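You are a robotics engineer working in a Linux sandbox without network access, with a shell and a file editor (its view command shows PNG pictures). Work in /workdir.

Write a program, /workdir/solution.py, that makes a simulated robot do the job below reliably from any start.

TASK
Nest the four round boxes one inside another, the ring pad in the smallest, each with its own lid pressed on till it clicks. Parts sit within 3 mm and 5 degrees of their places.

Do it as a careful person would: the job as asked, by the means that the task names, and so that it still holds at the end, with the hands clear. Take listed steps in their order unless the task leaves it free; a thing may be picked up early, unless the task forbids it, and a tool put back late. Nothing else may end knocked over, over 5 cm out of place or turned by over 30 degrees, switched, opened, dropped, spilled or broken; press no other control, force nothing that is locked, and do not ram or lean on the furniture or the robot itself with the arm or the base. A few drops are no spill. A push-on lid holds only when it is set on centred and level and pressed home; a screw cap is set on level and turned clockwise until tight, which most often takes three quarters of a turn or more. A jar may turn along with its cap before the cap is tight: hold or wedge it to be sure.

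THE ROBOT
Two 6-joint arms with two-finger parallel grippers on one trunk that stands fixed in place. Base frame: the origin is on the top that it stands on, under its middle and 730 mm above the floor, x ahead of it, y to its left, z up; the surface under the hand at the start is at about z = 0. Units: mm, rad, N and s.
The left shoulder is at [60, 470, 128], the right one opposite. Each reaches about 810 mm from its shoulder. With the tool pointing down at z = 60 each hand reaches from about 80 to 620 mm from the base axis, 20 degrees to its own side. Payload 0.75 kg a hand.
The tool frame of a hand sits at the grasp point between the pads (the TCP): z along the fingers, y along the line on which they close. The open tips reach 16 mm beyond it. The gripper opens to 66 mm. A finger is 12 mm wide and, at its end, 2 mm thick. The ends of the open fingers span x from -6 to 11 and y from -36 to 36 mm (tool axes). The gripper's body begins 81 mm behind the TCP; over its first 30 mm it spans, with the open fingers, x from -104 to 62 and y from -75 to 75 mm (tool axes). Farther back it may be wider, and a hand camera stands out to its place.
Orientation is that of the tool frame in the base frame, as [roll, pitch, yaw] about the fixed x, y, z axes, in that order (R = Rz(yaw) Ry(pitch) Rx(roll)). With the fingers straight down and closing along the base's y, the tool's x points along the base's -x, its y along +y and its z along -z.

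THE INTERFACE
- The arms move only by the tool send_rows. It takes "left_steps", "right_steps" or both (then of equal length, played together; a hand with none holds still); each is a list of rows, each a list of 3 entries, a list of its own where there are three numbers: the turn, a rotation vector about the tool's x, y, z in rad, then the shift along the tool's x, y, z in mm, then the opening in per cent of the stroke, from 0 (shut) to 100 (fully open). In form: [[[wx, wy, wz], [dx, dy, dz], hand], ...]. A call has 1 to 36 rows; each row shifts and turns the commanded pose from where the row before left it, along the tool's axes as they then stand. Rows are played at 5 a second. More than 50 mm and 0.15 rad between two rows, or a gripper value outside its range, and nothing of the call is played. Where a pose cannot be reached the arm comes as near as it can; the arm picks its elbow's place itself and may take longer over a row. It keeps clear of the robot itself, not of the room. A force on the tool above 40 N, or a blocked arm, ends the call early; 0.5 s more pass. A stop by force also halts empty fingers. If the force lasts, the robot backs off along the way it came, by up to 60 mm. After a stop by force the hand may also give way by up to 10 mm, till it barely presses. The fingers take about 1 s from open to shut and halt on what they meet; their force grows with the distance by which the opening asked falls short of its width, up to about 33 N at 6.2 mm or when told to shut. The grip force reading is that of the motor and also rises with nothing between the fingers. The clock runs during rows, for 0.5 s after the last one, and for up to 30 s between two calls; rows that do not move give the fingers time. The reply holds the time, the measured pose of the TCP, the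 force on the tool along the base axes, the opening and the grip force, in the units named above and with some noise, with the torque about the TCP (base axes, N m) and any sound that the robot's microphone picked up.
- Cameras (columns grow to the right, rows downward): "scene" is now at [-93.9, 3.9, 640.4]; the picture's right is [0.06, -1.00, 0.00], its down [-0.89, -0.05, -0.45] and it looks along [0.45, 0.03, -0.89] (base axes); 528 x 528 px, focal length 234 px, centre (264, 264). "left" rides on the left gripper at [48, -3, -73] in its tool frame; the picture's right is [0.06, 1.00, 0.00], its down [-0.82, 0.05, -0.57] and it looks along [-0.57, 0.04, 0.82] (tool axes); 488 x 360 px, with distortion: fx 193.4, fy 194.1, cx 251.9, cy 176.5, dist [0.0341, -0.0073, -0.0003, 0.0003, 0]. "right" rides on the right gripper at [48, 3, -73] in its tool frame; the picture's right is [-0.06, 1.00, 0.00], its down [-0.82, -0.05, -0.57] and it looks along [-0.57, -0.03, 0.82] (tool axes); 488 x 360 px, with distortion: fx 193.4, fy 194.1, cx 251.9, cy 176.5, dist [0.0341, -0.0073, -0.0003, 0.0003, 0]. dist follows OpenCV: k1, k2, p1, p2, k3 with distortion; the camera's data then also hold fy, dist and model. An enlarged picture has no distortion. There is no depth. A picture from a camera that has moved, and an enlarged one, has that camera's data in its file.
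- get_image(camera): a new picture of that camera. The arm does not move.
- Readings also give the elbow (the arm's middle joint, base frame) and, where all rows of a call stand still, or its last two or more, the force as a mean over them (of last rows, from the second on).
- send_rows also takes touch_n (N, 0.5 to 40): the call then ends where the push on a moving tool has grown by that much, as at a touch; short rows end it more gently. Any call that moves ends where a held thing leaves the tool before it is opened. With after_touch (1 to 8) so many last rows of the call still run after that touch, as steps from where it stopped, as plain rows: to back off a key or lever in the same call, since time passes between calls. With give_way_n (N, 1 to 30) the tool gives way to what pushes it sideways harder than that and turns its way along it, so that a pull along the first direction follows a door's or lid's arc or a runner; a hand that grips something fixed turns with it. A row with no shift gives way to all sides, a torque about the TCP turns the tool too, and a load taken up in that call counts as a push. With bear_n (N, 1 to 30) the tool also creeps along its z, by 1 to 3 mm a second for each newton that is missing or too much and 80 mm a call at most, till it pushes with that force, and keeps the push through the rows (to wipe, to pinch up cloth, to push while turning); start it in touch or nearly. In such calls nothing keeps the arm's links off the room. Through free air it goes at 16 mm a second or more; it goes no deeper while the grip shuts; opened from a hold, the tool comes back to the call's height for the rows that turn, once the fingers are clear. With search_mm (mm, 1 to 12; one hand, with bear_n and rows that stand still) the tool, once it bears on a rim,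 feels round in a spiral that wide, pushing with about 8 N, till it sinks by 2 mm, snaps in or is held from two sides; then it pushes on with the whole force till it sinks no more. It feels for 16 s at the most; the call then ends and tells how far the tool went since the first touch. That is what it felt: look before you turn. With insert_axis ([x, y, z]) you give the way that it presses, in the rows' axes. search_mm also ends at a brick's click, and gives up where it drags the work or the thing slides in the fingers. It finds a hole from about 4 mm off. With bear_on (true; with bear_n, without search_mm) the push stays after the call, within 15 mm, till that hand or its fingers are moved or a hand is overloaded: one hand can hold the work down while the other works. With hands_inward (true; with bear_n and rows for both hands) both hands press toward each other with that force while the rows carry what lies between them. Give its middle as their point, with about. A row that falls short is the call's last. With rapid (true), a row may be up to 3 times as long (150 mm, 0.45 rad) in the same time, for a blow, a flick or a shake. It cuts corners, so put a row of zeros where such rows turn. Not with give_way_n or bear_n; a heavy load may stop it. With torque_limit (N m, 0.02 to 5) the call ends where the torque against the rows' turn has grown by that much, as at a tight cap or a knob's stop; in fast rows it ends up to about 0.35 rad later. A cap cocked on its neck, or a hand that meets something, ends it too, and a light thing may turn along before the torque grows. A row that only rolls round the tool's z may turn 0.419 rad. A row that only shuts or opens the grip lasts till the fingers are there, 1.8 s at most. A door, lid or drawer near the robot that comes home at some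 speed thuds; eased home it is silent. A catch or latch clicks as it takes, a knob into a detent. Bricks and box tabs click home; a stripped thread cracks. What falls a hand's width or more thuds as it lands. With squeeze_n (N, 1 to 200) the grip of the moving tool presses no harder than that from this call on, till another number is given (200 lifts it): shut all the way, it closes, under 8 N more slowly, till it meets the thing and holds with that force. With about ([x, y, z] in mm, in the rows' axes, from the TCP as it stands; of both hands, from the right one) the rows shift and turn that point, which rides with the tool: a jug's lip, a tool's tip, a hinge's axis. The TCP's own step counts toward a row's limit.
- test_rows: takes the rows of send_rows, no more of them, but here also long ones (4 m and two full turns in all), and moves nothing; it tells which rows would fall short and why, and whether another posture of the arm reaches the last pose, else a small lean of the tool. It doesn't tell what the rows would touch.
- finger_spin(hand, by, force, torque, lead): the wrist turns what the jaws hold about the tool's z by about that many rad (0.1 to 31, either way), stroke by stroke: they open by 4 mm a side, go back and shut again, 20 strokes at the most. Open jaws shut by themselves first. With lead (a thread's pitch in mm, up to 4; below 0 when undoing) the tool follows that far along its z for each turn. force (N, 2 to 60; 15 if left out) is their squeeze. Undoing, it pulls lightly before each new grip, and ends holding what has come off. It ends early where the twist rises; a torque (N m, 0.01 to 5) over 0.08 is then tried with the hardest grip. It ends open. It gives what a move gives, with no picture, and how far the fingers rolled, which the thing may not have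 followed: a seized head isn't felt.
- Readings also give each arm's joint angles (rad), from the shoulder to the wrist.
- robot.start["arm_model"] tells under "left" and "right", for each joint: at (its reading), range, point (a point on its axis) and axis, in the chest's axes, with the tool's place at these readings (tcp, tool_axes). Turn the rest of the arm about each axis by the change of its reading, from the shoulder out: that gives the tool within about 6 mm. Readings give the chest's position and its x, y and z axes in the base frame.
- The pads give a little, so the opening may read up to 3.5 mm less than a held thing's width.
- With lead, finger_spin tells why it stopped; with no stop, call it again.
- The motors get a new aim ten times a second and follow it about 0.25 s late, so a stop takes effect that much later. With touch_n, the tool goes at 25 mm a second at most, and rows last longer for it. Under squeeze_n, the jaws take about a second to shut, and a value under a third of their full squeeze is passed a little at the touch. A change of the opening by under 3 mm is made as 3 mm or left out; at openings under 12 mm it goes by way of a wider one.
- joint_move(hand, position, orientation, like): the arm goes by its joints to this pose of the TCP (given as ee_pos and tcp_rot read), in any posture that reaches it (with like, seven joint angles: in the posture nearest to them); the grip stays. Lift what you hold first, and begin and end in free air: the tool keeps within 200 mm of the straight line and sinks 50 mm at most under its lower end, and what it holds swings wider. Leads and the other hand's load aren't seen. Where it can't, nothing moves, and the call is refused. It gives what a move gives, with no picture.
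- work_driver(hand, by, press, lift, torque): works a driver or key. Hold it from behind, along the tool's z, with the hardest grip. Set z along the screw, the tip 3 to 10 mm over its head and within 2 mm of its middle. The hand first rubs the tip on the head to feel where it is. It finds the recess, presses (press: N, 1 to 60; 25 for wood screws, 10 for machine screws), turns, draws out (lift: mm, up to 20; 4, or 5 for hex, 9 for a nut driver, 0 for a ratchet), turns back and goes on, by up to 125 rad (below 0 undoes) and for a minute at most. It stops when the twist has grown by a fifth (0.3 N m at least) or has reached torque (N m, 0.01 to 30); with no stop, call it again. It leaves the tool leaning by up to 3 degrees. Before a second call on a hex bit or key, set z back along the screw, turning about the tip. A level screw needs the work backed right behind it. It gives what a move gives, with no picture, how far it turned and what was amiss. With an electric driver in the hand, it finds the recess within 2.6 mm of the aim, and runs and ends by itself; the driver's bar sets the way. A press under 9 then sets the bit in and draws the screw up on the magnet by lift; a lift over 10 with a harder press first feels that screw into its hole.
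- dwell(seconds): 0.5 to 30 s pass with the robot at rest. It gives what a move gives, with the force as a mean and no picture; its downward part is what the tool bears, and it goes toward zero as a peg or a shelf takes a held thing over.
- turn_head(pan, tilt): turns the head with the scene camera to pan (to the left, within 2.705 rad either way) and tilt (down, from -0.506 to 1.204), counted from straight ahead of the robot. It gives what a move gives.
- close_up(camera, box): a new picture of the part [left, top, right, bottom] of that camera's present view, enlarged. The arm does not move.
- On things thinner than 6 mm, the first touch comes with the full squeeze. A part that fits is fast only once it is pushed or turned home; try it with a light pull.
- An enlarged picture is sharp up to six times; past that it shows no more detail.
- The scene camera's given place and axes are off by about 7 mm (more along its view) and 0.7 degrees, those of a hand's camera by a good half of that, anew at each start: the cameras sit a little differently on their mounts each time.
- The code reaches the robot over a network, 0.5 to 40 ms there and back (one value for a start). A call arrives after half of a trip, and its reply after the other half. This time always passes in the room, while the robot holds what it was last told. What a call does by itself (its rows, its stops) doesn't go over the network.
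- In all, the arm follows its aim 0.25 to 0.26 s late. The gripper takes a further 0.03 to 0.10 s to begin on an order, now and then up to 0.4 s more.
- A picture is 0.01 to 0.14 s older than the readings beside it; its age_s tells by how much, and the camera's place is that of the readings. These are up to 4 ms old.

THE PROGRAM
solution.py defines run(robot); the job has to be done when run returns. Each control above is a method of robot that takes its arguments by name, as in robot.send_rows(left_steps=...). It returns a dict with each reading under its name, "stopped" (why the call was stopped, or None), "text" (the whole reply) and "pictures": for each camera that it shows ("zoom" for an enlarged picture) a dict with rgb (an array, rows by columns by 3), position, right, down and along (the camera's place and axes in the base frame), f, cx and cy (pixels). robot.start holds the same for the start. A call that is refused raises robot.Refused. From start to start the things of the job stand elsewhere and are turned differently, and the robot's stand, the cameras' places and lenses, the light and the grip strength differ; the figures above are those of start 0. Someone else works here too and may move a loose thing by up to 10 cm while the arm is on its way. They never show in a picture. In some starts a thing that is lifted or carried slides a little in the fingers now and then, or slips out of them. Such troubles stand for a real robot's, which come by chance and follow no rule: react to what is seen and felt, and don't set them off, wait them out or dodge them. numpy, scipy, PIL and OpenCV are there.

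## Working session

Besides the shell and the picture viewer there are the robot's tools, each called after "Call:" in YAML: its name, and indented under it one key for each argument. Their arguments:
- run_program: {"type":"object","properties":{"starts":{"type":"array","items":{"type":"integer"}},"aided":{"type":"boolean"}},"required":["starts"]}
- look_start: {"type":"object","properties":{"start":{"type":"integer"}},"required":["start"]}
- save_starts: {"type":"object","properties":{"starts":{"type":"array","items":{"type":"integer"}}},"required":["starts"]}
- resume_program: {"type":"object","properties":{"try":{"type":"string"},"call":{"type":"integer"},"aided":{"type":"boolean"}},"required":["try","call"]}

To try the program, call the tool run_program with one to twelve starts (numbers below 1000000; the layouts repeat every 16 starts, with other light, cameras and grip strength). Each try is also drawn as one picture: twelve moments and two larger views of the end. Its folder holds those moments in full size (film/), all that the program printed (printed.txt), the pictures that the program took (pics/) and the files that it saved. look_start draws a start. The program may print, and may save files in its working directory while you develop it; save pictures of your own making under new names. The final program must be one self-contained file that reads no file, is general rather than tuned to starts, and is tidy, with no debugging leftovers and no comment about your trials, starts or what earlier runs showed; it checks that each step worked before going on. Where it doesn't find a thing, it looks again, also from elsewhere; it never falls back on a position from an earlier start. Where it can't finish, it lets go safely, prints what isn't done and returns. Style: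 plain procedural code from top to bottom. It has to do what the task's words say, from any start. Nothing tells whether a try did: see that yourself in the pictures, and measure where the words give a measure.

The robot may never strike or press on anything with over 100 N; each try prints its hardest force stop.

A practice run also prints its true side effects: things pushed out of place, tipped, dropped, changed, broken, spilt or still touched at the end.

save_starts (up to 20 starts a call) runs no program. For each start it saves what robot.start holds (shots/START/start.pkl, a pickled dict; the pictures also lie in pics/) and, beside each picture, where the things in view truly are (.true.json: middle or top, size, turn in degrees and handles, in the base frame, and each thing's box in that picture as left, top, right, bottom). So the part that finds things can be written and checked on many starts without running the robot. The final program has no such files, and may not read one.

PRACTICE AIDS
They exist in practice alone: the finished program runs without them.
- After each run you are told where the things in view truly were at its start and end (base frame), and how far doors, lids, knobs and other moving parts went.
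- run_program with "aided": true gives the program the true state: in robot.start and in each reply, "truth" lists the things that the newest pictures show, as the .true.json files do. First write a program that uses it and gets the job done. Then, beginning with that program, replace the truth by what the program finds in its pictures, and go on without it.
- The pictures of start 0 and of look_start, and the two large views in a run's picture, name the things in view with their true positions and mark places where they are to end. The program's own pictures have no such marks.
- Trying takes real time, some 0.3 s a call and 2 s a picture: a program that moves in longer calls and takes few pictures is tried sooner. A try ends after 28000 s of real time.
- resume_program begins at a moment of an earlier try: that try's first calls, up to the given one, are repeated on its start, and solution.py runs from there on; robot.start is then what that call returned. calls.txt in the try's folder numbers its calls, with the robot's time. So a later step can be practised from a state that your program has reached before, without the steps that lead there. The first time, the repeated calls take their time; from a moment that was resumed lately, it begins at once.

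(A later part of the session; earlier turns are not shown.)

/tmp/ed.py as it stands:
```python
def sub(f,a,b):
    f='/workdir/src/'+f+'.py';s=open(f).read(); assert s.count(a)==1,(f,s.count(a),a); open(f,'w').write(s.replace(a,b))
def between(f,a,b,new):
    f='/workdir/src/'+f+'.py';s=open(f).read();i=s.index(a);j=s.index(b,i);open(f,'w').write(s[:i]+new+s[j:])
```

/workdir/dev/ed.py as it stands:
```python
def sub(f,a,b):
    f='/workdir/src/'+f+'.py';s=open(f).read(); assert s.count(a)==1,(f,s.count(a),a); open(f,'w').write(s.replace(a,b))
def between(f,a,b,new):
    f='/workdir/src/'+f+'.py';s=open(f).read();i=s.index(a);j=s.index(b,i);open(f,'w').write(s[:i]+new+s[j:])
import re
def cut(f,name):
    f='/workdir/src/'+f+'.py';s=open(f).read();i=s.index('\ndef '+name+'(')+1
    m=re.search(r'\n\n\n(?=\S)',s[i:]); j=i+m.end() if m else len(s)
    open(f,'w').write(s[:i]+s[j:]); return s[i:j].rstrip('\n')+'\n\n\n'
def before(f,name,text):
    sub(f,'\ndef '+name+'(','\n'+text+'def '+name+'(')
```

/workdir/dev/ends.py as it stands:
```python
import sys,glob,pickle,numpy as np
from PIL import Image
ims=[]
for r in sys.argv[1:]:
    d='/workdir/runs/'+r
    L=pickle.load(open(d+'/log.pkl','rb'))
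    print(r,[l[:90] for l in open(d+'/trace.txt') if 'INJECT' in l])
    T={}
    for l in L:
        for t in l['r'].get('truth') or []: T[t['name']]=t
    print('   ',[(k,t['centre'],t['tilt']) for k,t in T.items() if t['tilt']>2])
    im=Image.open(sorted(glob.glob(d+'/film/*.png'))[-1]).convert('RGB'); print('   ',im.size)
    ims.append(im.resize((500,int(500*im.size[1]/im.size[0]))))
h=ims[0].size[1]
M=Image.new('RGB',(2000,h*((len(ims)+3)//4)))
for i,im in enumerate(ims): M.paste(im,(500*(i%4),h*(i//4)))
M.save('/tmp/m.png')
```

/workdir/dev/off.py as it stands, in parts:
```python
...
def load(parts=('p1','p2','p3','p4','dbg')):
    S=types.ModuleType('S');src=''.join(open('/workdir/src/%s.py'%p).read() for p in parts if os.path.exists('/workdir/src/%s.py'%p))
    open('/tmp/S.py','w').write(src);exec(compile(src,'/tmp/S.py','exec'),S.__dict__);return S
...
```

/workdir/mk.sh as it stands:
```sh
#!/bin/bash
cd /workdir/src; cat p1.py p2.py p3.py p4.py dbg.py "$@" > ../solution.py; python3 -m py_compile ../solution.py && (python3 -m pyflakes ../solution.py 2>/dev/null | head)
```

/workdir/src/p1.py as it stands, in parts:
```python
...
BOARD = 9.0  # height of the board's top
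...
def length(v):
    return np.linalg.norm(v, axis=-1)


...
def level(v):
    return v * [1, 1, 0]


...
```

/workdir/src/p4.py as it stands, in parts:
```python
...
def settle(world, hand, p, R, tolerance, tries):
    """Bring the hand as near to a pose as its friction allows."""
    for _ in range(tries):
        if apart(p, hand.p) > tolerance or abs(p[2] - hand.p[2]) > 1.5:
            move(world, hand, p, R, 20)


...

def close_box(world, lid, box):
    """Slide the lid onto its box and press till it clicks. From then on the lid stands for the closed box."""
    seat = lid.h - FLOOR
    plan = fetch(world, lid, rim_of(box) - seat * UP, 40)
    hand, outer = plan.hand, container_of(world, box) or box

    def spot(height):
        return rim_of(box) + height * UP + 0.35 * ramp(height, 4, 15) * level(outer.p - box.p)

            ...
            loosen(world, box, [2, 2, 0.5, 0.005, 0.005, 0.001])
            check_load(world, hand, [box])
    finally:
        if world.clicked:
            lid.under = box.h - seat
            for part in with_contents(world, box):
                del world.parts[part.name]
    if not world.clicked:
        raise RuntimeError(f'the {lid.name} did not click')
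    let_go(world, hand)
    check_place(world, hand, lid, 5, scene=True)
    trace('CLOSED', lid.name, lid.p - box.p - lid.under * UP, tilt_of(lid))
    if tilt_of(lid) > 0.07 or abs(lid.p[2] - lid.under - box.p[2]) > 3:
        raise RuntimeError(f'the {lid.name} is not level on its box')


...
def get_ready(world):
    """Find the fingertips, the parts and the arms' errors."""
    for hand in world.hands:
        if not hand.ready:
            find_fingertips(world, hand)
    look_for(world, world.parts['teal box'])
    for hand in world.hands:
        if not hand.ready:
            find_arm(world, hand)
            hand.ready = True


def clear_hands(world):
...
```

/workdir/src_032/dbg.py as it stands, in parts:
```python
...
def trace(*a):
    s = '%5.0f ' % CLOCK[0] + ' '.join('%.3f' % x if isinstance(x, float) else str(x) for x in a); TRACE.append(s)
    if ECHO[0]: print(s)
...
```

Call:
run_program:
  starts: [172,173,174,175,176,178,181,183,184,185]
  aided: true

```text
start 172: the program ran to its end; ended at 868 s after 506 calls; force stops 0; side effects: none; picture: runs/034_start172/film.png
truly, at the start (base frame, mm): pink round box middle [171.0, -289.0, 45.0], turned -91.0 degrees; yellow round box middle [438.0, 137.0, 34.0], turned -176.0 degrees; purple round box middle [155.0, -62.0, 22.0], turned -47.0 degrees; ring pad middle [170.0, 110.0, 20.0], turned -90.0 degrees; teal round lid middle [220.0, 304.0, 28.0], turned 39.0 degrees; pink round lid middle [430.0, -297.0, 24.0], turned 83.0 degrees; yellow round lid middle [450.0, 303.0, 23.0], turned 23.0 degrees; purple round lid middle [460.0, 38.0, 22.0], turned -144.0 degrees; teal round box middle [295.0, 5.0, 57.0], turned -90.0 degrees; round box board middle [295.0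, 5.0, 5.0], turned 90.0 degrees
truly, at the end (base frame, mm): pink round box middle [290.0, 11.0, 48.0], turned -100.0 degrees; teal round lid middle [220.0, 304.0, 28.0], turned 39.0 degrees; pink round lid middle [427.0, -150.0, 26.0], turned -38.0 degrees; yellow round lid middle [290.0, 10.0, 66.0], turned -19.0 degrees
Setback: injected drop
Setback: injected drop
Setback: the pink lid is nowhere to be seen
Setback: the pink lid is nowhere to be seen
Setback: the pink lid is nowhere to be seen
Setback: the pink lid is nowhere to be seen
Setback: the pink lid is nowhere to be seen
Setback: the pink lid is nowhere to be seen
Not done: the lid on the pink box
Not done: the pink box in the middle of the teal one
Not done: the lid on the teal box

start 173: the program ran to its end; ended at 777 s after 426 calls; force stops 0; side effects: none; picture: runs/034_start173/film.png
truly, at the start (base frame, mm): pink round box middle [248.0, -228.0, 45.0], turned -13.0 degrees; yellow round box middle [384.0, 109.0, 34.0], turned -10.0 degrees; purple round box middle [214.0, -15.0, 22.0], turned 147.0 degrees; ring pad middle [220.0, 60.0, 20.0], turned -90.0 degrees; teal round lid middle [268.0, 269.0, 28.0], turned 11.0 degrees; pink round lid middle [453.0, -368.0, 25.0], turned 51.0 degrees; yellow round lid middle [471.0, 248.0, 25.0], turned -64.0 degrees; purple round lid middle [478.0, -80.0, 23.0], turned 81.0 degrees; teal round box middle [345.0, -45.0, 57.0], turned -90.0 degrees; round box board middle [345.0, -45.0, 5.0], turned 90.0 degrees
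truly, at the end (base frame, mm): pink round box middle [340.0, -37.0, 48.0], turned -26.0 degrees; yellow round box middle [349.0, -36.0, 40.0], turned -38.0 degrees; teal round lid middle [268.0, 269.0, 28.0], turned 11.0 degrees; pink round lid middle [453.0, -368.0, 25.0], turned 51.0 degrees; yellow round lid middle [306.0, -43.0, 86.0], turned -39.0 degrees; purple round lid middle [348.0, -36.0, 47.0], turned 17.0 degrees; teal round box middle [346.0, -45.0, 57.0], turned -90.0 degrees
Setback: injected drop
Setback: the yellow lid is nowhere to be seen
Setback: the yellow lid is nowhere to be seen
Setback: the yellow lid is nowhere to be seen
Setback: the yellow lid is nowhere to be seen
Setback: the yellow lid is nowhere to be seen
Setback: the yellow lid is nowhere to be seen
Not done: the lid on the yellow box
Not done: the yellow box in the middle of the pink one
Not done: the lid on the pink box
Not done: the pink box in the middle of the teal one
Not done: the lid on the teal box

start 174: the program ran to its end; ended at 745 s after 470 calls; force stops 0; side effects: none; picture: runs/034_start174/film.png
truly, at the start (base frame, mm): pink round box middle [127.0, -276.0, 44.0], turned 149.0 degrees; yellow round box middle [439.0, 66.0, 34.0], turned -23.0 degrees; purple round box middle [183.0, -140.0, 22.0], turned -117.0 degrees; ring pad middle [145.0, -15.0, 20.0], turned -153.0 degrees; teal round lid middle [217.0, 234.0, 28.0], turned -78.0 degrees; pink round lid middle [378.0, -177.0, 26.0], turned 97.0 degrees; yellow round lid middle [435.0, 235.0, 25.0], turned 123.0 degrees; purple round lid middle [260.0, -201.0, 23.0], turned 98.0 degrees; teal round box middle [295.0, 5.0, 57.0], turned -90.0 degrees; round box board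 middle [295.0, 5.0, 5.0], turned 90.0 degrees
truly, at the end (base frame, mm): teal round lid middle [295.0, 6.0, 103.0], turned -95.0 degrees
Setback: injected drop
Setback: injected drop
Setback: the teal lid is not where it should be
Setback: injected drop

start 175: the program ran to its end; ended at 546 s after 322 calls; force stops 0; side effects: none; picture: runs/034_start175/film.png
truly, at the start (base frame, mm): pink round box middle [182.0, -294.0, 45.0], turned -43.0 degrees; yellow round box middle [510.0, 117.0, 33.0], turned 24.0 degrees; purple round box middle [216.0, -152.0, 22.0], turned 16.0 degrees; ring pad middle [249.0, 67.0, 20.0], turned 167.0 degrees; teal round lid middle [283.0, 190.0, 28.0], turned -90.0 degrees; pink round lid middle [400.0, -295.0, 26.0], turned -5.0 degrees; yellow round lid middle [445.0, 230.0, 25.0], turned -90.0 degrees; purple round lid middle [480.0, -127.0, 23.0], turned -44.0 degrees; teal round box middle [345.0, -45.0, 57.0], turned -90.0 degrees; round box board middle [345.0, -45.0, 5.0], turned 90.0 degrees
truly, at the end (base frame, mm): pink round box middle [354.0, -45.0, 48.0], turned -24.0 degrees; yellow round box middle [357.0, -47.0, 40.0], turned 9.0 degrees; teal round lid middle [283.0, 190.0, 28.0], turned -90.0 degrees; pink round lid middle [400.0, -295.0, 26.0], turned -5.0 degrees; yellow round lid middle [454.0, 57.0, 25.0], turned 34.0 degrees; purple round lid middle [357.0, -47.0, 47.0], turned 2.0 degrees; teal round box middle [345.0, -44.0, 57.0], turned -89.0 degrees; round box board middle [345.0, -45.0, 5.0], turned 90.0 degrees
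Setback: the purple box is not where it should be
Setback: injected drop
Setback: the fingers missed the yellow lid
Setback: the fingers missed the yellow lid
Setback: the fingers missed the yellow lid
Setback: the fingers missed the yellow lid
Setback: the fingers missed the yellow lid
Setback: the fingers missed the yellow lid
Not done: the lid on the yellow box
Not done: the yellow box in the middle of the pink one
Not done: the lid on the pink box
Not done: the pink box in the middle of the teal one
Not done: the lid on the teal box

start 176: the program ran to its end; ended at 447 s after 280 calls; force stops 0; side effects: none; picture: runs/034_start176/film.png
truly, at the start (base frame, mm): pink round box middle [151.0, -274.0, 45.0], turned 16.0 degrees; yellow round box middle [401.0, 136.0, 34.0], turned -106.0 degrees; purple round box middle [118.0, -97.0, 22.0], turned 144.0 degrees; ring pad middle [100.0, -25.0, 20.0], turned -48.0 degrees; teal round lid middle [177.0, 292.0, 28.0], turned -169.0 degrees; pink round lid middle [354.0, -170.0, 26.0], turned 98.0 degrees; yellow round lid middle [348.0, 330.0, 25.0], turned 98.0 degrees; purple round lid middle [402.0, 10.0, 23.0], turned -98.0 degrees; teal round box middle [245.0, 5.0, 57.0], turned -90.0 degrees; round box board middle [245.0, 5.0, 5.0], turned 90.0 degrees
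truly, at the end (base frame, mm): pink round box middle [237.0, 9.0, 48.0], turned 1.0 degrees; yellow round box middle [245.0, 12.0, 40.0], turned -132.0 degrees; teal round lid middle [177.0, 292.0, 28.0], turned -169.0 degrees; pink round lid middle [354.0, -170.0, 26.0], turned 98.0 degrees; yellow round lid middle [333.0, 130.0, 25.0], turned -132.0 degrees; purple round lid middle [245.0, 11.0, 47.0], turned -144.0 degrees
Setback: injected drop
Setback: the yellow lid is not where it should be
Setback: the yellow lid is not where it should be
Setback: the fingers missed the yellow lid
Setback: the fingers missed the yellow lid
Setback: the fingers missed the yellow lid
Setback: the fingers missed the yellow lid
Not done: the lid on the yellow box
Not done: the yellow box in the middle of the pink one
Not done: the lid on the pink box
Not done: the pink box in the middle of the teal one
Not done: the lid on the teal box

start 178: the program ran to its end; ended at 883 s after 505 calls; force stops 0; side effects: none; picture: runs/034_start178/film.png
truly, at the start (base frame, mm): pink round box middle [249.0, -391.0, 43.0], turned 157.0 degrees; yellow round box middle [486.0, 102.0, 34.0], turned 10.0 degrees; purple round box middle [204.0, -128.0, 22.0], turned 159.0 degrees; ring pad middle [237.0, 45.0, 20.0], turned 89.0 degrees; teal round lid middle [289.0, 256.0, 28.0], turned -72.0 degrees; pink round lid middle [484.0, -298.0, 26.0], turned -35.0 degrees; yellow round lid middle [480.0, 264.0, 23.0], turned -47.0 degrees; purple round lid middle [306.0, -182.0, 23.0], turned -19.0 degrees; teal round box middle [345.0, -45.0, 57.0], turned -90.0 degrees; round box board middle [345.0, -45.0, 5.0], turned 90.0 degrees
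truly, at the end (base frame, mm): pink round box middle [354.0, -44.0, 48.0], turned -154.0 degrees; teal round lid middle [289.0, 256.0, 28.0], turned -72.0 degrees; pink round lid middle [481.0, -176.0, 26.0], turned 109.0 degrees; yellow round lid middle [354.0, -44.0, 66.0], turned -80.0 degrees; teal round box middle [345.0, -44.0, 57.0], turned -89.0 degrees; round box board middle [345.0, -45.0, 5.0], turned 90.0 degrees
Setback: injected drop
Setback: injected drop
Setback: the pink lid is nowhere to be seen
Setback: the pink lid is nowhere to be seen
Setback: the pink lid is nowhere to be seen
Setback: the pink lid is nowhere to be seen
Setback: the pink lid is nowhere to be seen
Setback: the pink lid is nowhere to be seen
Not done: the lid on the pink box
Not done: the pink box in the middle of the teal one
Not done: the lid on the teal box

start 181: the program ran to its end; ended at 851 s after 491 calls; force stops 0; side effects: none; picture: runs/034_start181/film.png
truly, at the start (base frame, mm): pink round box middle [170.0, -280.0, 45.0], turned -28.0 degrees; yellow round box middle [390.0, 170.0, 34.0], turned -90.0 degrees; purple round box middle [190.0, -120.0, 22.0], turned -90.0 degrees; ring pad middle [147.0, -23.0, 20.0], turned 41.0 degrees; teal round lid middle [219.0, 325.0, 28.0], turned 31.0 degrees; pink round lid middle [392.0, -256.0, 26.0], turned -48.0 degrees; yellow round lid middle [426.0, 288.0, 25.0], turned 28.0 degrees; purple round lid middle [405.0, -105.0, 23.0], turned -90.0 degrees; teal round box middle [295.0, 5.0, 57.0], turned -90.0 degrees; round box board middle [295.0, 5.0, 5.0], turned 90.0 degrees
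truly, at the end (base frame, mm): pink round box middle [304.0, 3.0, 48.0], turned -10.0 degrees; teal round lid middle [219.0, 325.0, 28.0], turned 31.0 degrees; pink round lid middle [414.0, -118.0, 26.0], turned 106.0 degrees; yellow round lid middle [304.0, 4.0, 66.0], turned -8.0 degrees
Setback: the yellow box is not where it should be
Setback: injected drop
Setback: injected drop
Setback: the pink lid is nowhere to be seen
Setback: the pink lid is nowhere to be seen
Setback: the pink lid is nowhere to be seen
Setback: the pink lid is nowhere to be seen
Setback: the pink lid is nowhere to be seen
Setback: the pink lid is nowhere to be seen
Not done: the lid on the pink box
Not done: the pink box in the middle of the teal one
Not done: the lid on the teal box

start 183: the program ran to its end; ended at 765 s after 464 calls; force stops 0; side effects: none; picture: runs/034_start183/film.png
truly, at the start (base frame, mm): pink round box middle [246.0, -269.0, 45.0], turned -157.0 degrees; yellow round box middle [479.0, 212.0, 34.0], turned -131.0 degrees; purple round box middle [206.0, 89.0, 22.0], turned 124.0 degrees; ring pad middle [230.0, -9.0, 20.0], turned 103.0 degrees; teal round lid middle [280.0, 344.0, 28.0], turned -42.0 degrees; pink round lid middle [432.0, -281.0, 25.0], turned 139.0 degrees; yellow round lid middle [486.0, 356.0, 23.0], turned -148.0 degrees; purple round lid middle [480.0, 79.0, 23.0], turned 104.0 degrees; teal round box middle [345.0, 55.0, 57.0], turned -90.0 degrees; round box board middle [345.0, 55.0, 5.0], turned 90.0 degrees
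truly, at the end (base frame, mm): teal round lid middle [343.0, 52.0, 103.0], turned -66.0 degrees; teal round box middle [343.0, 52.0, 57.0], turned -91.0 degrees; round box board middle [345.0, 55.0, 5.0], turned 90.0 degrees
Setback: injected drop
Setback: injected drop
Setback: injected drop

start 184: the program ran to its end; ended at 496 s after 299 calls; force stops 0; side effects: none; picture: runs/034_start184/film.png
truly, at the start (base frame, mm): pink round box middle [172.0, -287.0, 44.0], turned 177.0 degrees; yellow round box middle [460.0, 138.0, 34.0], turned -161.0 degrees; purple round box middle [219.0, -97.0, 22.0], turned -28.0 degrees; ring pad middle [230.0, -13.0, 20.0], turned -103.0 degrees; teal round lid middle [278.0, 210.0, 28.0], turned 81.0 degrees; pink round lid middle [334.0, -379.0, 26.0], turned -13.0 degrees; yellow round lid middle [467.0, 262.0, 25.0], turned -69.0 degrees; purple round lid middle [503.0, -159.0, 23.0], turned 28.0 degrees; teal round box middle [345.0, -45.0, 57.0], turned -90.0 degrees; round box board middle [345.0, -45.0, 5.0], turned 90.0 degrees
truly, at the end (base frame, mm): pink round box middle [338.0, -37.0, 48.0], turned 158.0 degrees; yellow round box middle [347.0, -37.0, 40.0], turned -174.0 degrees; teal round lid middle [278.0, 210.0, 28.0], turned 81.0 degrees; pink round lid middle [334.0, -379.0, 26.0], turned -13.0 degrees; yellow round lid middle [437.0, 73.0, 25.0], turned 18.0 degrees; purple round lid middle [348.0, -38.0, 47.0], turned 49.0 degrees; teal round box middle [345.0, -45.0, 57.0], turned -90.0 degrees; round box board middle [345.0, -45.0, 5.0], turned 90.0 degrees
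Setback: injected drop
Setback: the fingers missed the yellow lid
Setback: the fingers missed the yellow lid
Setback: the fingers missed the yellow lid
Setback: the fingers missed the yellow lid
Setback: the fingers missed the yellow lid
Setback: the fingers missed the yellow lid
Not done: the lid on the yellow box
Not done: the yellow box in the middle of the pink one
Not done: the lid on the pink box
Not done: the pink box in the middle of the teal one
Not done: the lid on the teal box

start 185: the program ran to its end; ended at 878 s after 508 calls; force stops 0; side effects: none; picture: runs/034_start185/film.png
truly, at the start (base frame, mm): pink round box middle [204.0, -212.0, 45.0], turned 162.0 degrees; yellow round box middle [486.0, 155.0, 34.0], turned -7.0 degrees; purple round box middle [201.0, -93.0, 22.0], turned -114.0 degrees; ring pad middle [212.0, 9.0, 20.0], turned 126.0 degrees; teal round lid middle [270.0, 321.0, 28.0], turned -61.0 degrees; pink round lid middle [448.0, -273.0, 26.0], turned -54.0 degrees; yellow round lid middle [493.0, 330.0, 21.0], turned -35.0 degrees; purple round lid middle [495.0, -4.0, 23.0], turned -151.0 degrees; teal round box middle [345.0, 5.0, 57.0], turned -90.0 degrees; round box board middle [345.0, 5.0, 5.0], turned 90.0 degrees
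truly, at the end (base frame, mm): pink round box middle [353.0, 3.0, 48.0], turned -173.0 degrees; teal round lid middle [270.0, 321.0, 28.0], turned -61.0 degrees; pink round lid middle [460.0, -118.0, 26.0], turned 116.0 degrees; yellow round lid middle [354.0, 3.0, 66.0], turned -71.0 degrees
Setback: injected drop
Setback: injected drop
Setback: the pink lid is nowhere to be seen
Setback: the pink lid is nowhere to be seen
Setback: the pink lid is nowhere to be seen
Setback: the pink lid is nowhere to be seen
Setback: the pink lid is nowhere to be seen
Setback: the pink lid is nowhere to be seen
Not done: the lid on the pink box
Not done: the pink box in the middle of the teal one
Not done: the lid on the teal box
```

```bash
cd /workdir; for d in runs/034*; do echo $d; grep -E "INJECT|FALLEN|cand fallen" $d/trace.txt | cut -c1-100; done; grep -A40 "cand fallen" runs/034_start173/trace.txt | grep " way " | cut -c1-120 | head -20; python3 dev/replay.py 034_start173 $(grep "cand fallen" runs/034_start173/trace.txt | awk '{print $1, $1}') >/dev/null; python3 dev/ends.py 034_start173 034_start172 | head -6;  python3 dev/replay.py 034_start173 $(grep "cand fallen" runs/034_start173/trace.txt | awk '{print $1, $1}') >/dev/null
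```

```text
runs/034_start172
  323 TROUBLE-INJECT drop yellow lid 24.046 [314.37  29.1  135.82]
  336     cand fallen yellow lid [325.1   21.47  52.52] 1.0 92
  336 FALLEN yellow lid [313.59  25.43  75.01] 0.527 268/284
  465 TROUBLE-INJECT drop pink lid 88.432 [361.06 -57.23 138.94]
runs/034_start173
  363 TROUBLE-INJECT drop yellow lid 43.672 [371.96  -6.3  129.26]
runs/034_start174
  311 TROUBLE-INJECT drop yellow lid 36.389 [328.2   27.14 125.83]
  324     cand fallen yellow lid [331.83  14.75  54.61] 1.0 92
  324 FALLEN yellow lid [320.76  19.25  74.03] 0.454 278/292
  471 TROUBLE-INJECT drop pink lid 90.103 [350.26 -64.5  128.93]
  483     cand fallen pink lid [337.54 -51.05  63.2 ] 0.57529944 10
  483 FALLEN pink lid [345.71 -60.59  64.5 ] 1.092 171/282
  642 TROUBLE-INJECT drop teal lid 115.427 [317.08 122.03 143.03]
  653     cand fallen teal lid [330.73 129.46  45.5 ] 1.0 64
  653 FALLEN teal lid [317.33 119.77  60.34] 0.707 219/273
runs/034_start175
  403 TROUBLE-INJECT drop yellow lid 62.512 [384.83   2.23 132.1 ]
runs/034_start176
  321 TROUBLE-INJECT drop yellow lid 71.502 [284.72  59.09 134.96]
runs/034_start178
  343 TROUBLE-INJECT drop yellow lid 24.559 [369.87 -32.8  135.13]
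  356     cand fallen yellow lid [372.56 -38.29  64.89] 1.0 126
  356 FALLEN yellow lid [369.08 -33.65  75.5 ] 0.461 217/229
  486 TROUBLE-INJECT drop pink lid 78.713 [399.97 -97.08 129.96]
runs/034_start181
  301 TROUBLE-INJECT drop yellow lid 60.380 [344.5   41.26 130.28]
  313     cand fallen yellow lid [368.29  38.89  63.75] 1.0 97
  313 FALLEN yellow lid [344.14  41.06 104.16] 0.005 266/291
  441 TROUBLE-INJECT drop pink lid 61.116 [337.69 -41.55 132.37]
runs/034_start183
  334 TROUBLE-INJECT drop yellow lid 34.378 [379.95  80.94 133.97]
  346     cand fallen yellow lid [391.89  71.88  50.85] 1.0 132
  346 FALLEN yellow lid [380.02  78.31  77.56] 0.666 271/288
  501 TROUBLE-INJECT drop pink lid 105.296 [412.85 -26.51 142.24]
  514     cand fallen pink lid [423.02 -17.48  38.58] 0.61939216 45
  514 FALLEN pink lid [410.57 -22.61  60.  ] 0.964 263/296
  666 TROUBLE-INJECT drop teal lid 127.975 [356.47 187.88 159.94]
  677     cand fallen teal lid [367.21 192.74  45.89] 0.9998894 76
  677 FALLEN teal lid [355.65 181.58  58.55] 0.694 222/275
runs/034_start184
  357 TROUBLE-INJECT drop yellow lid 63.462 [380.85   6.5  132.83]
runs/034_start185
  326 TROUBLE-INJECT drop yellow lid 21.726 [363.01   4.91 131.87]
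  339     cand fallen yellow lid [365.64   0.39  51.24] 1.0 111
  339 FALLEN yellow lid [362.88   4.79  75.15] 0.435 236/256
  474 TROUBLE-INJECT drop pink lid 65.492 [385.67 -51.84 129.66]
034_start173 ['  363 TROUBLE-INJECT drop yellow lid 43.672 [371.96  -6.3  129.26]\n']
    [('pink round lid', [453.0, -368.0, 25.0], 7), ('yellow round lid', [306.0, -43.0, 86.0], 139)]
    (640, 400)
034_start172 ['  323 TROUBLE-INJECT drop yellow lid 24.046 [314.37  29.1  135.82]\n', '  465 TROUBLE-INJECT drop pink lid 88.432 [361.06 -57.23 138.94]\n']
    [('pink round lid', [427.0, -150.0, 26.0], 180)]
    (640, 400)Traceback (most recent call last):
  File "/workdir/dev/replay.py", line 3, in <module>
    d=glob.glob('/workdir/runs/'+sys.argv[1]+'*')[0];t0,t1=float(sys.argv[2]),float(sys.argv[3])
                                                                 ~~~~~~~~^^^
IndexError: list index out of range
Traceback (most recent call last):
  File "/workdir/dev/replay.py", line 3, in <module>
    d=glob.glob('/workdir/runs/'+sys.argv[1]+'*')[0];t0,t1=float(sys.argv[2]),float(sys.argv[3])
                                                                 ~~~~~~~~^^^
IndexError: list index out of range
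```

View /tmp/m.png

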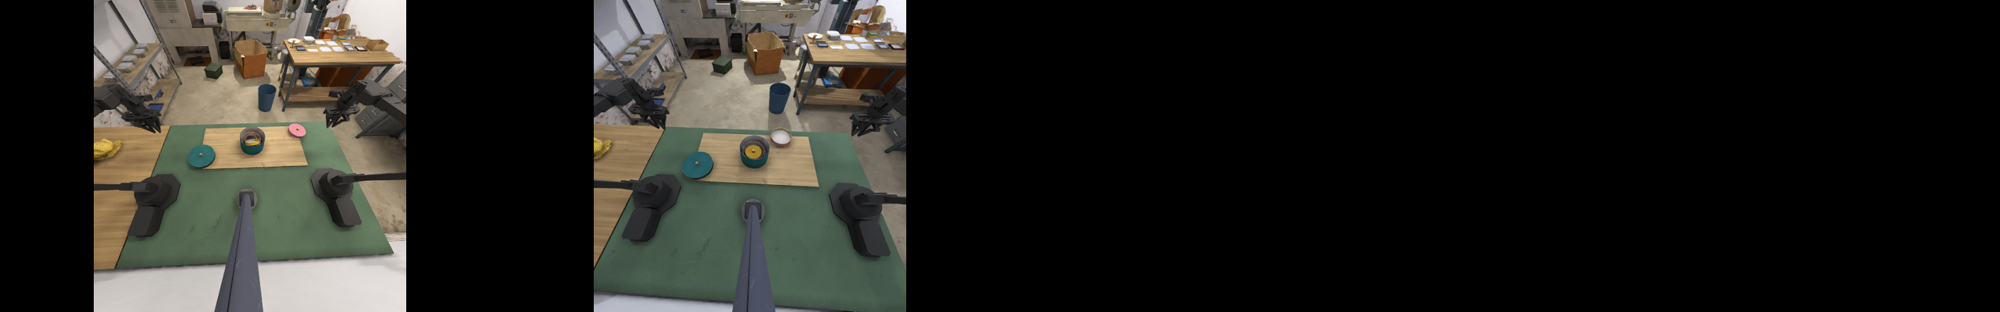

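```bash
cd /workdir && rm -rf src_034 && cp -r src src_034 && python3 dev/final.py && cp solution.py final_035.py && wc -l solution.py && grep -nE "trace|pickle|open\(|truth" solution.py | head
```

```text
unused: []
long: []
lines 1547
1547 solution.py
```

Call:
run_program:
  starts: [40013,40014,40015,40016,40017,40018,40019,40020,40021,40022,40023,40024]

```text
start 40013: the program ran to its end; ended at 568 s after 354 calls; force stops 0; side effects: none; picture: runs/035_start40013/film.png
truly, at the start (base frame, mm): pink round box middle [248.0, -228.0, 45.0], turned -13.0 degrees; yellow round box middle [384.0, 109.0, 34.0], turned -10.0 degrees; purple round box middle [214.0, -15.0, 22.0], turned 147.0 degrees; ring pad middle [220.0, 60.0, 20.0], turned -90.0 degrees; teal round lid middle [268.0, 269.0, 28.0], turned 11.0 degrees; pink round lid middle [453.0, -368.0, 25.0], turned 51.0 degrees; yellow round lid middle [471.0, 248.0, 25.0], turned -64.0 degrees; purple round lid middle [478.0, -80.0, 23.0], turned 81.0 degrees; teal round box middle [345.0, -45.0, 57.0], turned -90.0 degrees; round box board middle [345.0, -45.0, 5.0], turned 90.0 degrees
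truly, at the end (base frame, mm): teal round lid middle [345.0, -44.0, 103.0], turned -6.0 degrees; teal round box middle [345.0, -44.0, 57.0], turned -90.0 degrees

start 40014: the program ran to its end; ended at 476 s after 321 calls; force stops 0; side effects: none; picture: runs/035_start40014/film.png
truly, at the start (base frame, mm): pink round box middle [127.0, -276.0, 44.0], turned 149.0 degrees; yellow round box middle [439.0, 66.0, 34.0], turned -23.0 degrees; purple round box middle [183.0, -140.0, 22.0], turned -117.0 degrees; ring pad middle [145.0, -15.0, 20.0], turned -153.0 degrees; teal round lid middle [217.0, 234.0, 28.0], turned -78.0 degrees; pink round lid middle [378.0, -177.0, 26.0], turned 97.0 degrees; yellow round lid middle [435.0, 235.0, 25.0], turned 123.0 degrees; purple round lid middle [260.0, -201.0, 23.0], turned 98.0 degrees; teal round box middle [295.0, 5.0, 57.0], turned -90.0 degrees; round box board middle [295.0, 5.0, 5.0], turned 90.0 degrees
truly, at the end (base frame, mm): teal round lid middle [295.0, 5.0, 103.0], turned -84.0 degrees

start 40015: the program ran to its end; ended at 536 s after 350 calls; force stops 0; side effects: none; picture: runs/035_start40015/film.png
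truly, at the start (base frame, mm): pink round box middle [182.0, -294.0, 45.0], turned -43.0 degrees; yellow round box middle [510.0, 117.0, 33.0], turned 24.0 degrees; purple round box middle [216.0, -152.0, 22.0], turned 16.0 degrees; ring pad middle [249.0, 67.0, 20.0], turned 167.0 degrees; teal round lid middle [283.0, 190.0, 28.0], turned -90.0 degrees; pink round lid middle [400.0, -295.0, 26.0], turned -5.0 degrees; yellow round lid middle [445.0, 230.0, 25.0], turned -90.0 degrees; purple round lid middle [480.0, -127.0, 23.0], turned -44.0 degrees; teal round box middle [345.0, -45.0, 57.0], turned -90.0 degrees; round box board middle [345.0, -45.0, 5.0], turned 90.0 degrees
truly, at the end (base frame, mm): teal round lid middle [345.0, -43.0, 103.0], turned -100.0 degrees; teal round box middle [345.0, -43.0, 57.0], turned -89.0 degrees; round box board middle [345.0, -45.0, 5.0], turned 90.0 degrees

start 40016: the program ran to its end; ended at 466 s after 313 calls; force stops 0; side effects: none; picture: runs/035_start40016/film.png
truly, at the start (base frame, mm): pink round box middle [151.0, -274.0, 45.0], turned 16.0 degrees; yellow round box middle [401.0, 136.0, 34.0], turned -106.0 degrees; purple round box middle [118.0, -97.0, 22.0], turned 144.0 degrees; ring pad middle [100.0, -25.0, 20.0], turned -48.0 degrees; teal round lid middle [177.0, 292.0, 28.0], turned -169.0 degrees; pink round lid middle [354.0, -170.0, 26.0], turned 98.0 degrees; yellow round lid middle [348.0, 330.0, 25.0], turned 98.0 degrees; purple round lid middle [402.0, 10.0, 23.0], turned -98.0 degrees; teal round box middle [245.0, 5.0, 57.0], turned -90.0 degrees; round box board middle [245.0, 5.0, 5.0], turned 90.0 degrees
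truly, at the end (base frame, mm): teal round lid middle [244.0, 7.0, 103.0], turned 180.0 degrees

start 40017: the program ran to its end; ended at 572 s after 380 calls; force stops 0; side effects: none; picture: runs/035_start40017/film.png
truly, at the start (base frame, mm): pink round box middle [147.0, -266.0, 45.0], turned -121.0 degrees; yellow round box middle [440.0, 147.0, 34.0], turned 15.0 degrees; purple round box middle [143.0, -8.0, 22.0], turned -97.0 degrees; ring pad middle [169.0, 77.0, 20.0], turned 113.0 degrees; teal round lid middle [223.0, 299.0, 28.0], turned 69.0 degrees; pink round lid middle [393.0, -229.0, 26.0], turned 81.0 degrees; yellow round lid middle [412.0, 284.0, 25.0], turned 29.0 degrees; purple round lid middle [446.0, -8.0, 23.0], turned 94.0 degrees; teal round box middle [295.0, 5.0, 57.0], turned -90.0 degrees; round box board middle [295.0, 5.0, 5.0], turned 90.0 degrees
truly, at the end (base frame, mm): teal round lid middle [295.0, 5.0, 103.0], turned 52.0 degrees
Setback: the grey pad is not where it should be

start 40018: the program ran to its end; ended at 684 s after 422 calls; force stops 0; side effects: none; picture: runs/035_start40018/film.png
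truly, at the start (base frame, mm): pink round box middle [249.0, -391.0, 43.0], turned 157.0 degrees; yellow round box middle [486.0, 102.0, 34.0], turned 10.0 degrees; purple round box middle [204.0, -128.0, 22.0], turned 159.0 degrees; ring pad middle [237.0, 45.0, 20.0], turned 89.0 degrees; teal round lid middle [289.0, 256.0, 28.0], turned -72.0 degrees; pink round lid middle [484.0, -298.0, 26.0], turned -35.0 degrees; yellow round lid middle [480.0, 264.0, 23.0], turned -47.0 degrees; purple round lid middle [306.0, -182.0, 23.0], turned -19.0 degrees; teal round box middle [345.0, -45.0, 57.0], turned -90.0 degrees; round box board middle [345.0, -45.0, 5.0], turned 90.0 degrees
truly, at the end (base frame, mm): teal round lid middle [345.0, -43.0, 103.0], turned -89.0 degrees; teal round box middle [345.0, -43.0, 57.0], turned -89.0 degrees; round box board middle [345.0, -45.0, 5.0], turned 90.0 degrees
Setback: the yellow box is not where it should be
Setback: the left arm was stopped: stopped in row 19 (left hand): the held thing left the tool; the commanded pose is now the measured one

start 40019: the program ran to its end; ended at 541 s after 362 calls; force stops 0; side effects: none; picture: runs/035_start40019/film.png
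truly, at the start (base frame, mm): pink round box middle [136.0, -297.0, 45.0], turned 104.0 degrees; yellow round box middle [459.0, 117.0, 33.0], turned 103.0 degrees; purple round box middle [196.0, -159.0, 22.0], turned -119.0 degrees; ring pad middle [183.0, 91.0, 20.0], turned 167.0 degrees; teal round lid middle [233.0, 240.0, 28.0], turned -90.0 degrees; pink round lid middle [400.0, -288.0, 26.0], turned 35.0 degrees; yellow round lid middle [429.0, 346.0, 21.0], turned 129.0 degrees; purple round lid middle [432.0, 8.0, 23.0], turned 28.0 degrees; teal round box middle [295.0, 5.0, 57.0], turned -90.0 degrees; round box board middle [295.0, 5.0, 5.0], turned 90.0 degrees
truly, at the end (base frame, mm): teal round lid middle [295.0, 6.0, 103.0], turned -100.0 degrees

start 40020: the program ran to its end; ended at 483 s after 325 calls; force stops 0; side effects: none; picture: runs/035_start40020/film.png
truly, at the start (base frame, mm): pink round box middle [173.0, -255.0, 45.0], turned 161.0 degrees; yellow round box middle [449.0, 114.0, 34.0], turned 92.0 degrees; purple round box middle [151.0, -38.0, 22.0], turned 177.0 degrees; ring pad middle [149.0, 58.0, 20.0], turned 69.0 degrees; teal round lid middle [233.0, 240.0, 28.0], turned -90.0 degrees; pink round lid middle [387.0, -182.0, 26.0], turned 103.0 degrees; yellow round lid middle [393.0, 354.0, 22.0], turned 113.0 degrees; purple round lid middle [366.0, -337.0, 20.0], turned -168.0 degrees; teal round box middle [295.0, 5.0, 57.0], turned -90.0 degrees; round box board middle [295.0, 5.0, 5.0], turned 90.0 degrees
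truly, at the end (base frame, mm): teal round lid middle [295.0, 6.0, 103.0], turned -100.0 degrees

start 40021: the program ran to its end; ended at 533 s after 361 calls; force stops 0; side effects: none; picture: runs/035_start40021/film.png
truly, at the start (base frame, mm): pink round box middle [170.0, -280.0, 45.0], turned -28.0 degrees; yellow round box middle [390.0, 170.0, 34.0], turned -90.0 degrees; purple round box middle [190.0, -120.0, 22.0], turned -90.0 degrees; ring pad middle [147.0, -23.0, 20.0], turned 41.0 degrees; teal round lid middle [219.0, 325.0, 28.0], turned 31.0 degrees; pink round lid middle [392.0, -256.0, 26.0], turned -48.0 degrees; yellow round lid middle [426.0, 288.0, 25.0], turned 28.0 degrees; purple round lid middle [405.0, -105.0, 23.0], turned -90.0 degrees; teal round box middle [295.0, 5.0, 57.0], turned -90.0 degrees; round box board middle [295.0, 5.0, 5.0], turned 90.0 degrees
truly, at the end (base frame, mm): teal round lid middle [295.0, 5.0, 103.0], turned 10.0 degrees

start 40022: the program ran to its end; ended at 467 s after 317 calls; force stops 0; side effects: none; picture: runs/035_start40022/film.png
truly, at the start (base frame, mm): pink round box middle [184.0, -282.0, 45.0], turned 88.0 degrees; yellow round box middle [450.0, 141.0, 34.0], turned 77.0 degrees; purple round box middle [159.0, -158.0, 22.0], turned 40.0 degrees; ring pad middle [175.0, 23.0, 20.0], turned 5.0 degrees; teal round lid middle [223.0, 302.0, 28.0], turned -56.0 degrees; pink round lid middle [353.0, -273.0, 26.0], turned 5.0 degrees; yellow round lid middle [441.0, 296.0, 25.0], turned 149.0 degrees; purple round lid middle [435.0, -95.0, 23.0], turned 74.0 degrees; teal round box middle [295.0, 5.0, 57.0], turned -90.0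 degrees; round box board middle [295.0, 5.0, 5.0], turned 90.0 degrees
truly, at the end (base frame, mm): teal round lid middle [295.0, 6.0, 103.0], turned -73.0 degrees
Setback: the purple lid is not where it should be

start 40023: the program ran to its end; ended at 558 s after 353 calls; force stops 0; side effects: none; picture: runs/035_start40023/film.png
truly, at the start (base frame, mm): pink round box middle [246.0, -269.0, 45.0], turned -157.0 degrees; yellow round box middle [479.0, 212.0, 34.0], turned -131.0 degrees; purple round box middle [206.0, 89.0, 22.0], turned 124.0 degrees; ring pad middle [230.0, -9.0, 20.0], turned 103.0 degrees; teal round lid middle [280.0, 344.0, 28.0], turned -42.0 degrees; pink round lid middle [432.0, -281.0, 25.0], turned 139.0 degrees; yellow round lid middle [486.0, 356.0, 23.0], turned -148.0 degrees; purple round lid middle [480.0, 79.0, 23.0], turned 104.0 degrees; teal round box middle [345.0, 55.0, 57.0], turned -90.0 degrees; round box board middle [345.0, 55.0, 5.0], turned 90.0 degrees
truly, at the end (base frame, mm): teal round lid middle [344.0, 54.0, 103.0], turned -69.0 degrees; teal round box middle [344.0, 54.0, 57.0], turned -91.0 degrees; round box board middle [345.0, 55.0, 5.0], turned 90.0 degrees

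start 40024: the program ran to its end; ended at 603 s after 384 calls; force stops 0; side effects: none; picture: runs/035_start40024/film.png
truly, at the start (base frame, mm): pink round box middle [172.0, -287.0, 44.0], turned 177.0 degrees; yellow round box middle [460.0, 138.0, 34.0], turned -161.0 degrees; purple round box middle [219.0, -97.0, 22.0], turned -28.0 degrees; ring pad middle [230.0, -13.0, 20.0], turned -103.0 degrees; teal round lid middle [278.0, 210.0, 28.0], turned 81.0 degrees; pink round lid middle [334.0, -379.0, 26.0], turned -13.0 degrees; yellow round lid middle [467.0, 262.0, 25.0], turned -69.0 degrees; purple round lid middle [503.0, -159.0, 23.0], turned 27.0 degrees; teal round box middle [345.0, -45.0, 57.0], turned -90.0 degrees; round box board middle [345.0, -45.0, 5.0], turned 90.0 degrees
truly, at the end (base frame, mm): teal round lid middle [348.0, -43.0, 103.0], turned 70.0 degrees; teal round box middle [348.0, -43.0, 57.0], turned -92.0 degrees; round box board middle [345.0, -45.0, 5.0], turned 90.0 degrees
Setback: the yellow box is not where it should be
```

View /workdir/runs/035_start40024/film.png

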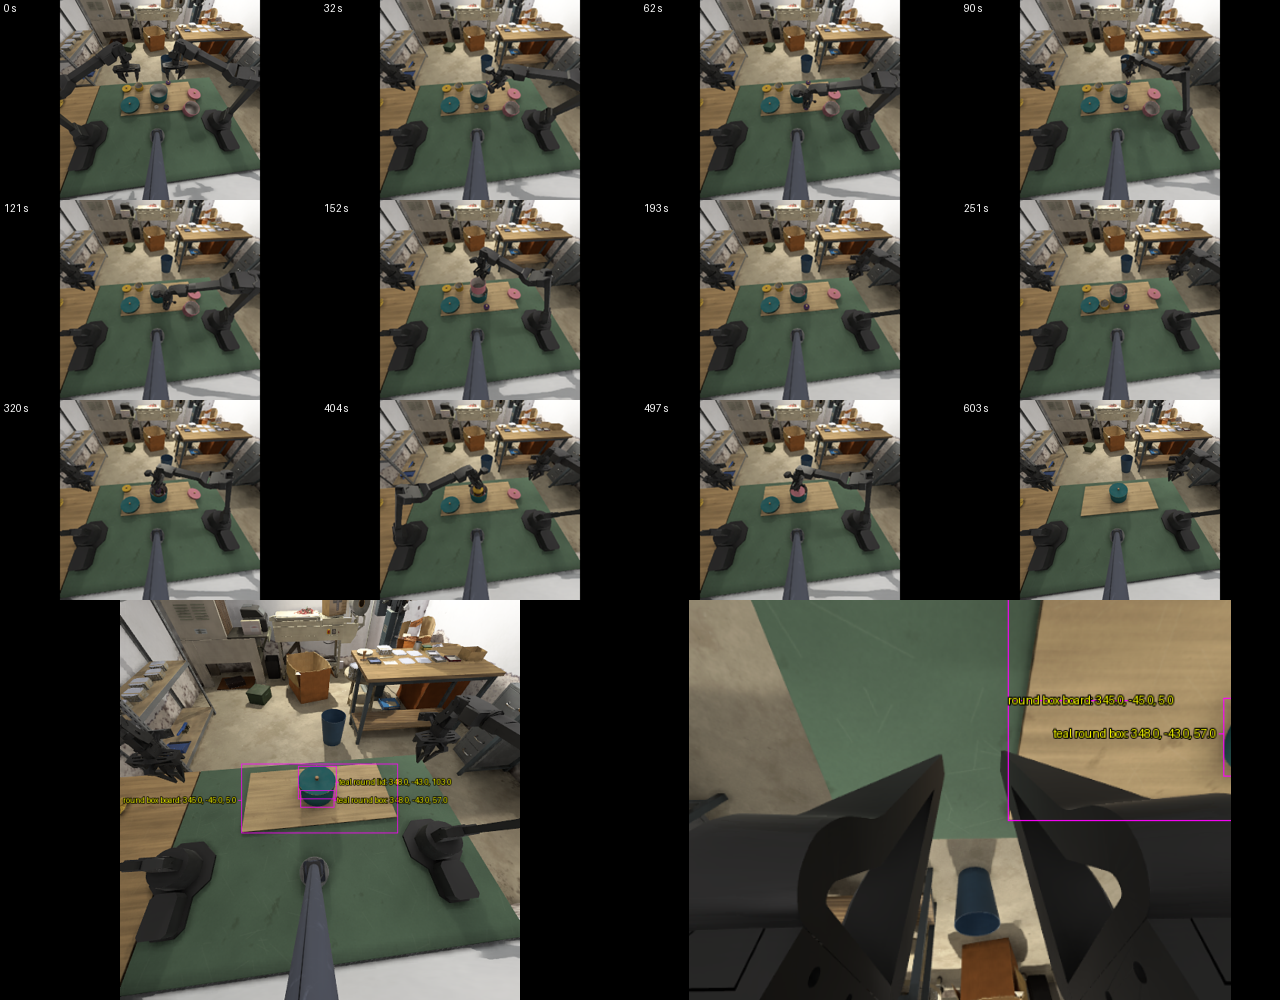

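```bash
cd /workdir; cat shots/50001/pics/*scene*.true.json 2>/dev/null | head -c 2500; echo; ls shots/50001 shots/50001/pics
```

```text
{"time_s": 0.0, "things": [{"name": "pink round box", "centre": [147.0, -266.0, 45.0], "size": [116.0, 116.0, 72.0], "yaw": -121.0, "tilt": 0, "foot_top_z": [9.0, 81.0], "box": [333, 270, 381, 314]}, {"name": "yellow round box", "centre": [440.0, 147.0, 34.0], "size": [80.0, 80.0, 49.0], "yaw": 15.0, "tilt": 0, "foot_top_z": [9.0, 58.0], "box": [224, 203, 246, 227]}, {"name": "purple round box", "centre": [143.0, -8.0, 22.0], "size": [44.0, 43.0, 26.0], "yaw": -97.0, "tilt": 0, "foot_top_z": [9.0, 35.0], "box": [265, 283, 279, 299]}, {"name": "ring pad", "centre": [169.0, 77.0, 20.0], "size": [35.0, 35.0, 21.0], "yaw": 113.0, "tilt": 0, "foot_top_z": [9.0, 30.0], "box": [241, 276, 252, 288]}, {"name": "teal round lid", "centre": [223.0, 299.0, 28.0], "size": [159.0, 159.0, 37.0], "yaw": 69.0, "tilt": 0, "foot_top_z": [9.0, 46.0], "box": [158, 243, 207, 287]}, {"name": "pink round lid", "centre": [393.0, -229.0, 26.0], "size": [123.0, 123.0, 34.0], "yaw": 81.0, "tilt": 0, "foot_top_z": [9.0, 43.0], "box": [316, 218, 351, 247]}, {"name": "yellow round lid", "centre": [412.0, 284.0, 25.0], "size": [87.0, 87.0, 31.0], "yaw": 29.0, "tilt": 0, "foot_top_z": [9.0, 40.0], "box": [187, 211, 211, 232]}, {"name": "purple round lid", "centre": [446.0, -8.0, 23.0], "size": [51.0, 49.0, 28.0], "yaw": 94.0, "tilt": 0, "foot_top_z": [9.0, 37.0], "box": [269, 213, 282, 221]}, {"name": "teal round box", "centre": [295.0, 5.0, 57.0], "size": [152.0, 152.0, 95.0], "yaw": -90.0, "tilt": 0, "foot_top_z": [9.0, 104.0], "box": [247, 219, 294, 271]}, {"name": "round box board", "centre": [295.0, 5.0, 5.0], "size": [660.0, 320.0, 9.0], "yaw": 90.0, "tilt": 0,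 "foot_top_z": [0.0, 9.0], "box": [168, 214, 365, 299]}]}
shots/50001:
pics
start.pkl

shots/50001/pics:
000_left.json
000_left.png
000_left.true.json
000_right.json
000_right.png
000_right.true.json
000_scene.json
000_scene.png
000_scene.true.json
```

```bash
cd /workdir && cat > dev/drift.py <<'E'
import pickle,glob,sys,numpy as np,collections
np.set_printoptions(precision=1,suppress=True,linewidth=200)
by=collections.defaultdict(list);tot=[];worst=[]
for r in sys.argv[1:]:
  for d in sorted(glob.glob('/workdir/runs/'+r+'*')):
    L=pickle.load(open(d+'/log.pkl','rb'));T=open(d+'/trace.txt').read().split('\n')
    home=None;last=None;per=collections.defaultdict(lambda:np.zeros(2));fin={}
    for l in L:
        for t in l['r'].get('truth') or []:
            fin[t['name']]=np.array(t['centre'][:2])
            if t['name']=='teal round box':
                c=np.array(t['centre'][:2])
                if home is None: home=last=c
                st=[x for x in T[:l.get('line',0)] if ' STEP ' in x]
                # a survey belongs to the step before it
                key=' '.join(st[-1].split()[2:-1]) if st else 'start'
                per[key]+=c-last;last=c
    if home is None: continue
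    for k,v in per.items(): by[k].append(np.linalg.norm(v))
    tot.append(np.linalg.norm(last-home))
    if tot[-1]>2.5: print(d[14:],last-home,{k:v for k,v in per.items() if np.linalg.norm(v)>1.1})
for k,v in by.items(): print('%-50s n %d mean %.2f max %.1f'%(k,len(v),np.mean(v),np.max(v)))
print(len(tot),np.percentile(tot,[50,75,90,95,100]))
E
python3 dev/drift.py 020 021 022 023 028 032
```

```text
020_start107 [3. 3.] {'the pink box in the teal one': array([4., 0.]), 'the yellow box in the pink one': array([-1.,  1.]), 'the pink box in the middle of the teal one': array([1., 1.]), 'the lid on the teal box': array([-1.,  1.])}
020_start108 [3. 0.] {'the lid on the teal box': array([2., 0.])}
020_start109 [3. 1.] {'the pink box in the teal one': array([2., 1.])}
020_start111 [0. 3.] {}
021_start119 [-1. -4.] {'the pink box in the teal one': array([-1., -3.]), 'the pink box in the middle of the teal one': array([ 1., -1.])}
022_start2001 [ 0. -3.] {'the pink box in the teal one': array([ 0., -3.])}
023_start31015 [ 0. -3.] {'the pink box in the teal one': array([-1., -3.])}
028_start136 [0. 3.] {'the yellow box in the pink one': array([-1.,  2.]), 'the lid on the teal box': array([-1.,  1.])}
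028_start143 [-2.  3.] {'the lid on the teal box': array([-2.,  3.])}
028_start144 [-1.  3.] {'the pink box in the teal one': array([0., 2.]), 'the lid on the teal box': array([-1.,  1.])}
start                                              n 62 mean 0.00 max 0.0
the ring pad in the purple box                     n 62 mean 0.00 max 0.0
the lid on the purple box                          n 62 mean 0.00 max 0.0
the pink box in the teal one                       n 62 mean 0.65 max 4.0
the yellow box in the pink one                     n 62 mean 0.18 max 2.2
the purple box in the middle of the yellow one     n 62 mean 0.05 max 1.0
the lid on the yellow box                          n 62 mean 0.02 max 1.0
the yellow box in the middle of the pink one       n 62 mean 0.10 max 1.4
the lid on the pink box                            n 62 mean 0.05 max 1.0
the pink box in the middle of the teal one         n 62 mean 0.22 max 1.4
the lid on the teal box                            n 62 mean 0.81 max 3.6
62 [1.  2.  3.  3.2 4.2]
```

```bash
cd /workdir/dev && python3 - <<'E'
from ed import *
before('p4','close_box','''def slide_home(world, hand, lid):
    """Slide the closed nest by its knob back to where the scene camera first saw it, if the work has shifted it."""
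    sight = world.eye.R @ world.first_sight
    shift = level(world.eye.p + sight * (BOARD - world.eye.p[2]) / sight[2] - lid.p)
    trace('HOME', shift)
    if length(shift) < 10:
        settle(world, hand, hand.p + shift, hand.R, 1.0, 3)


''')
sub('p4','''        raise RuntimeError(f'the {lid.name} did not click')
''','''        raise RuntimeError(f'the {lid.name} did not click')
    if box.name == 'teal box':
        slide_home(world, hand, lid)
''')
sub('p4','''            hand.ready = True
''','''            hand.ready = True
    world.first_sight = (world.parts['teal box'].p - world.eye.p) @ world.eye.R
''')
E
cd /workdir; ./mk.sh
```

```text
(no output)
```

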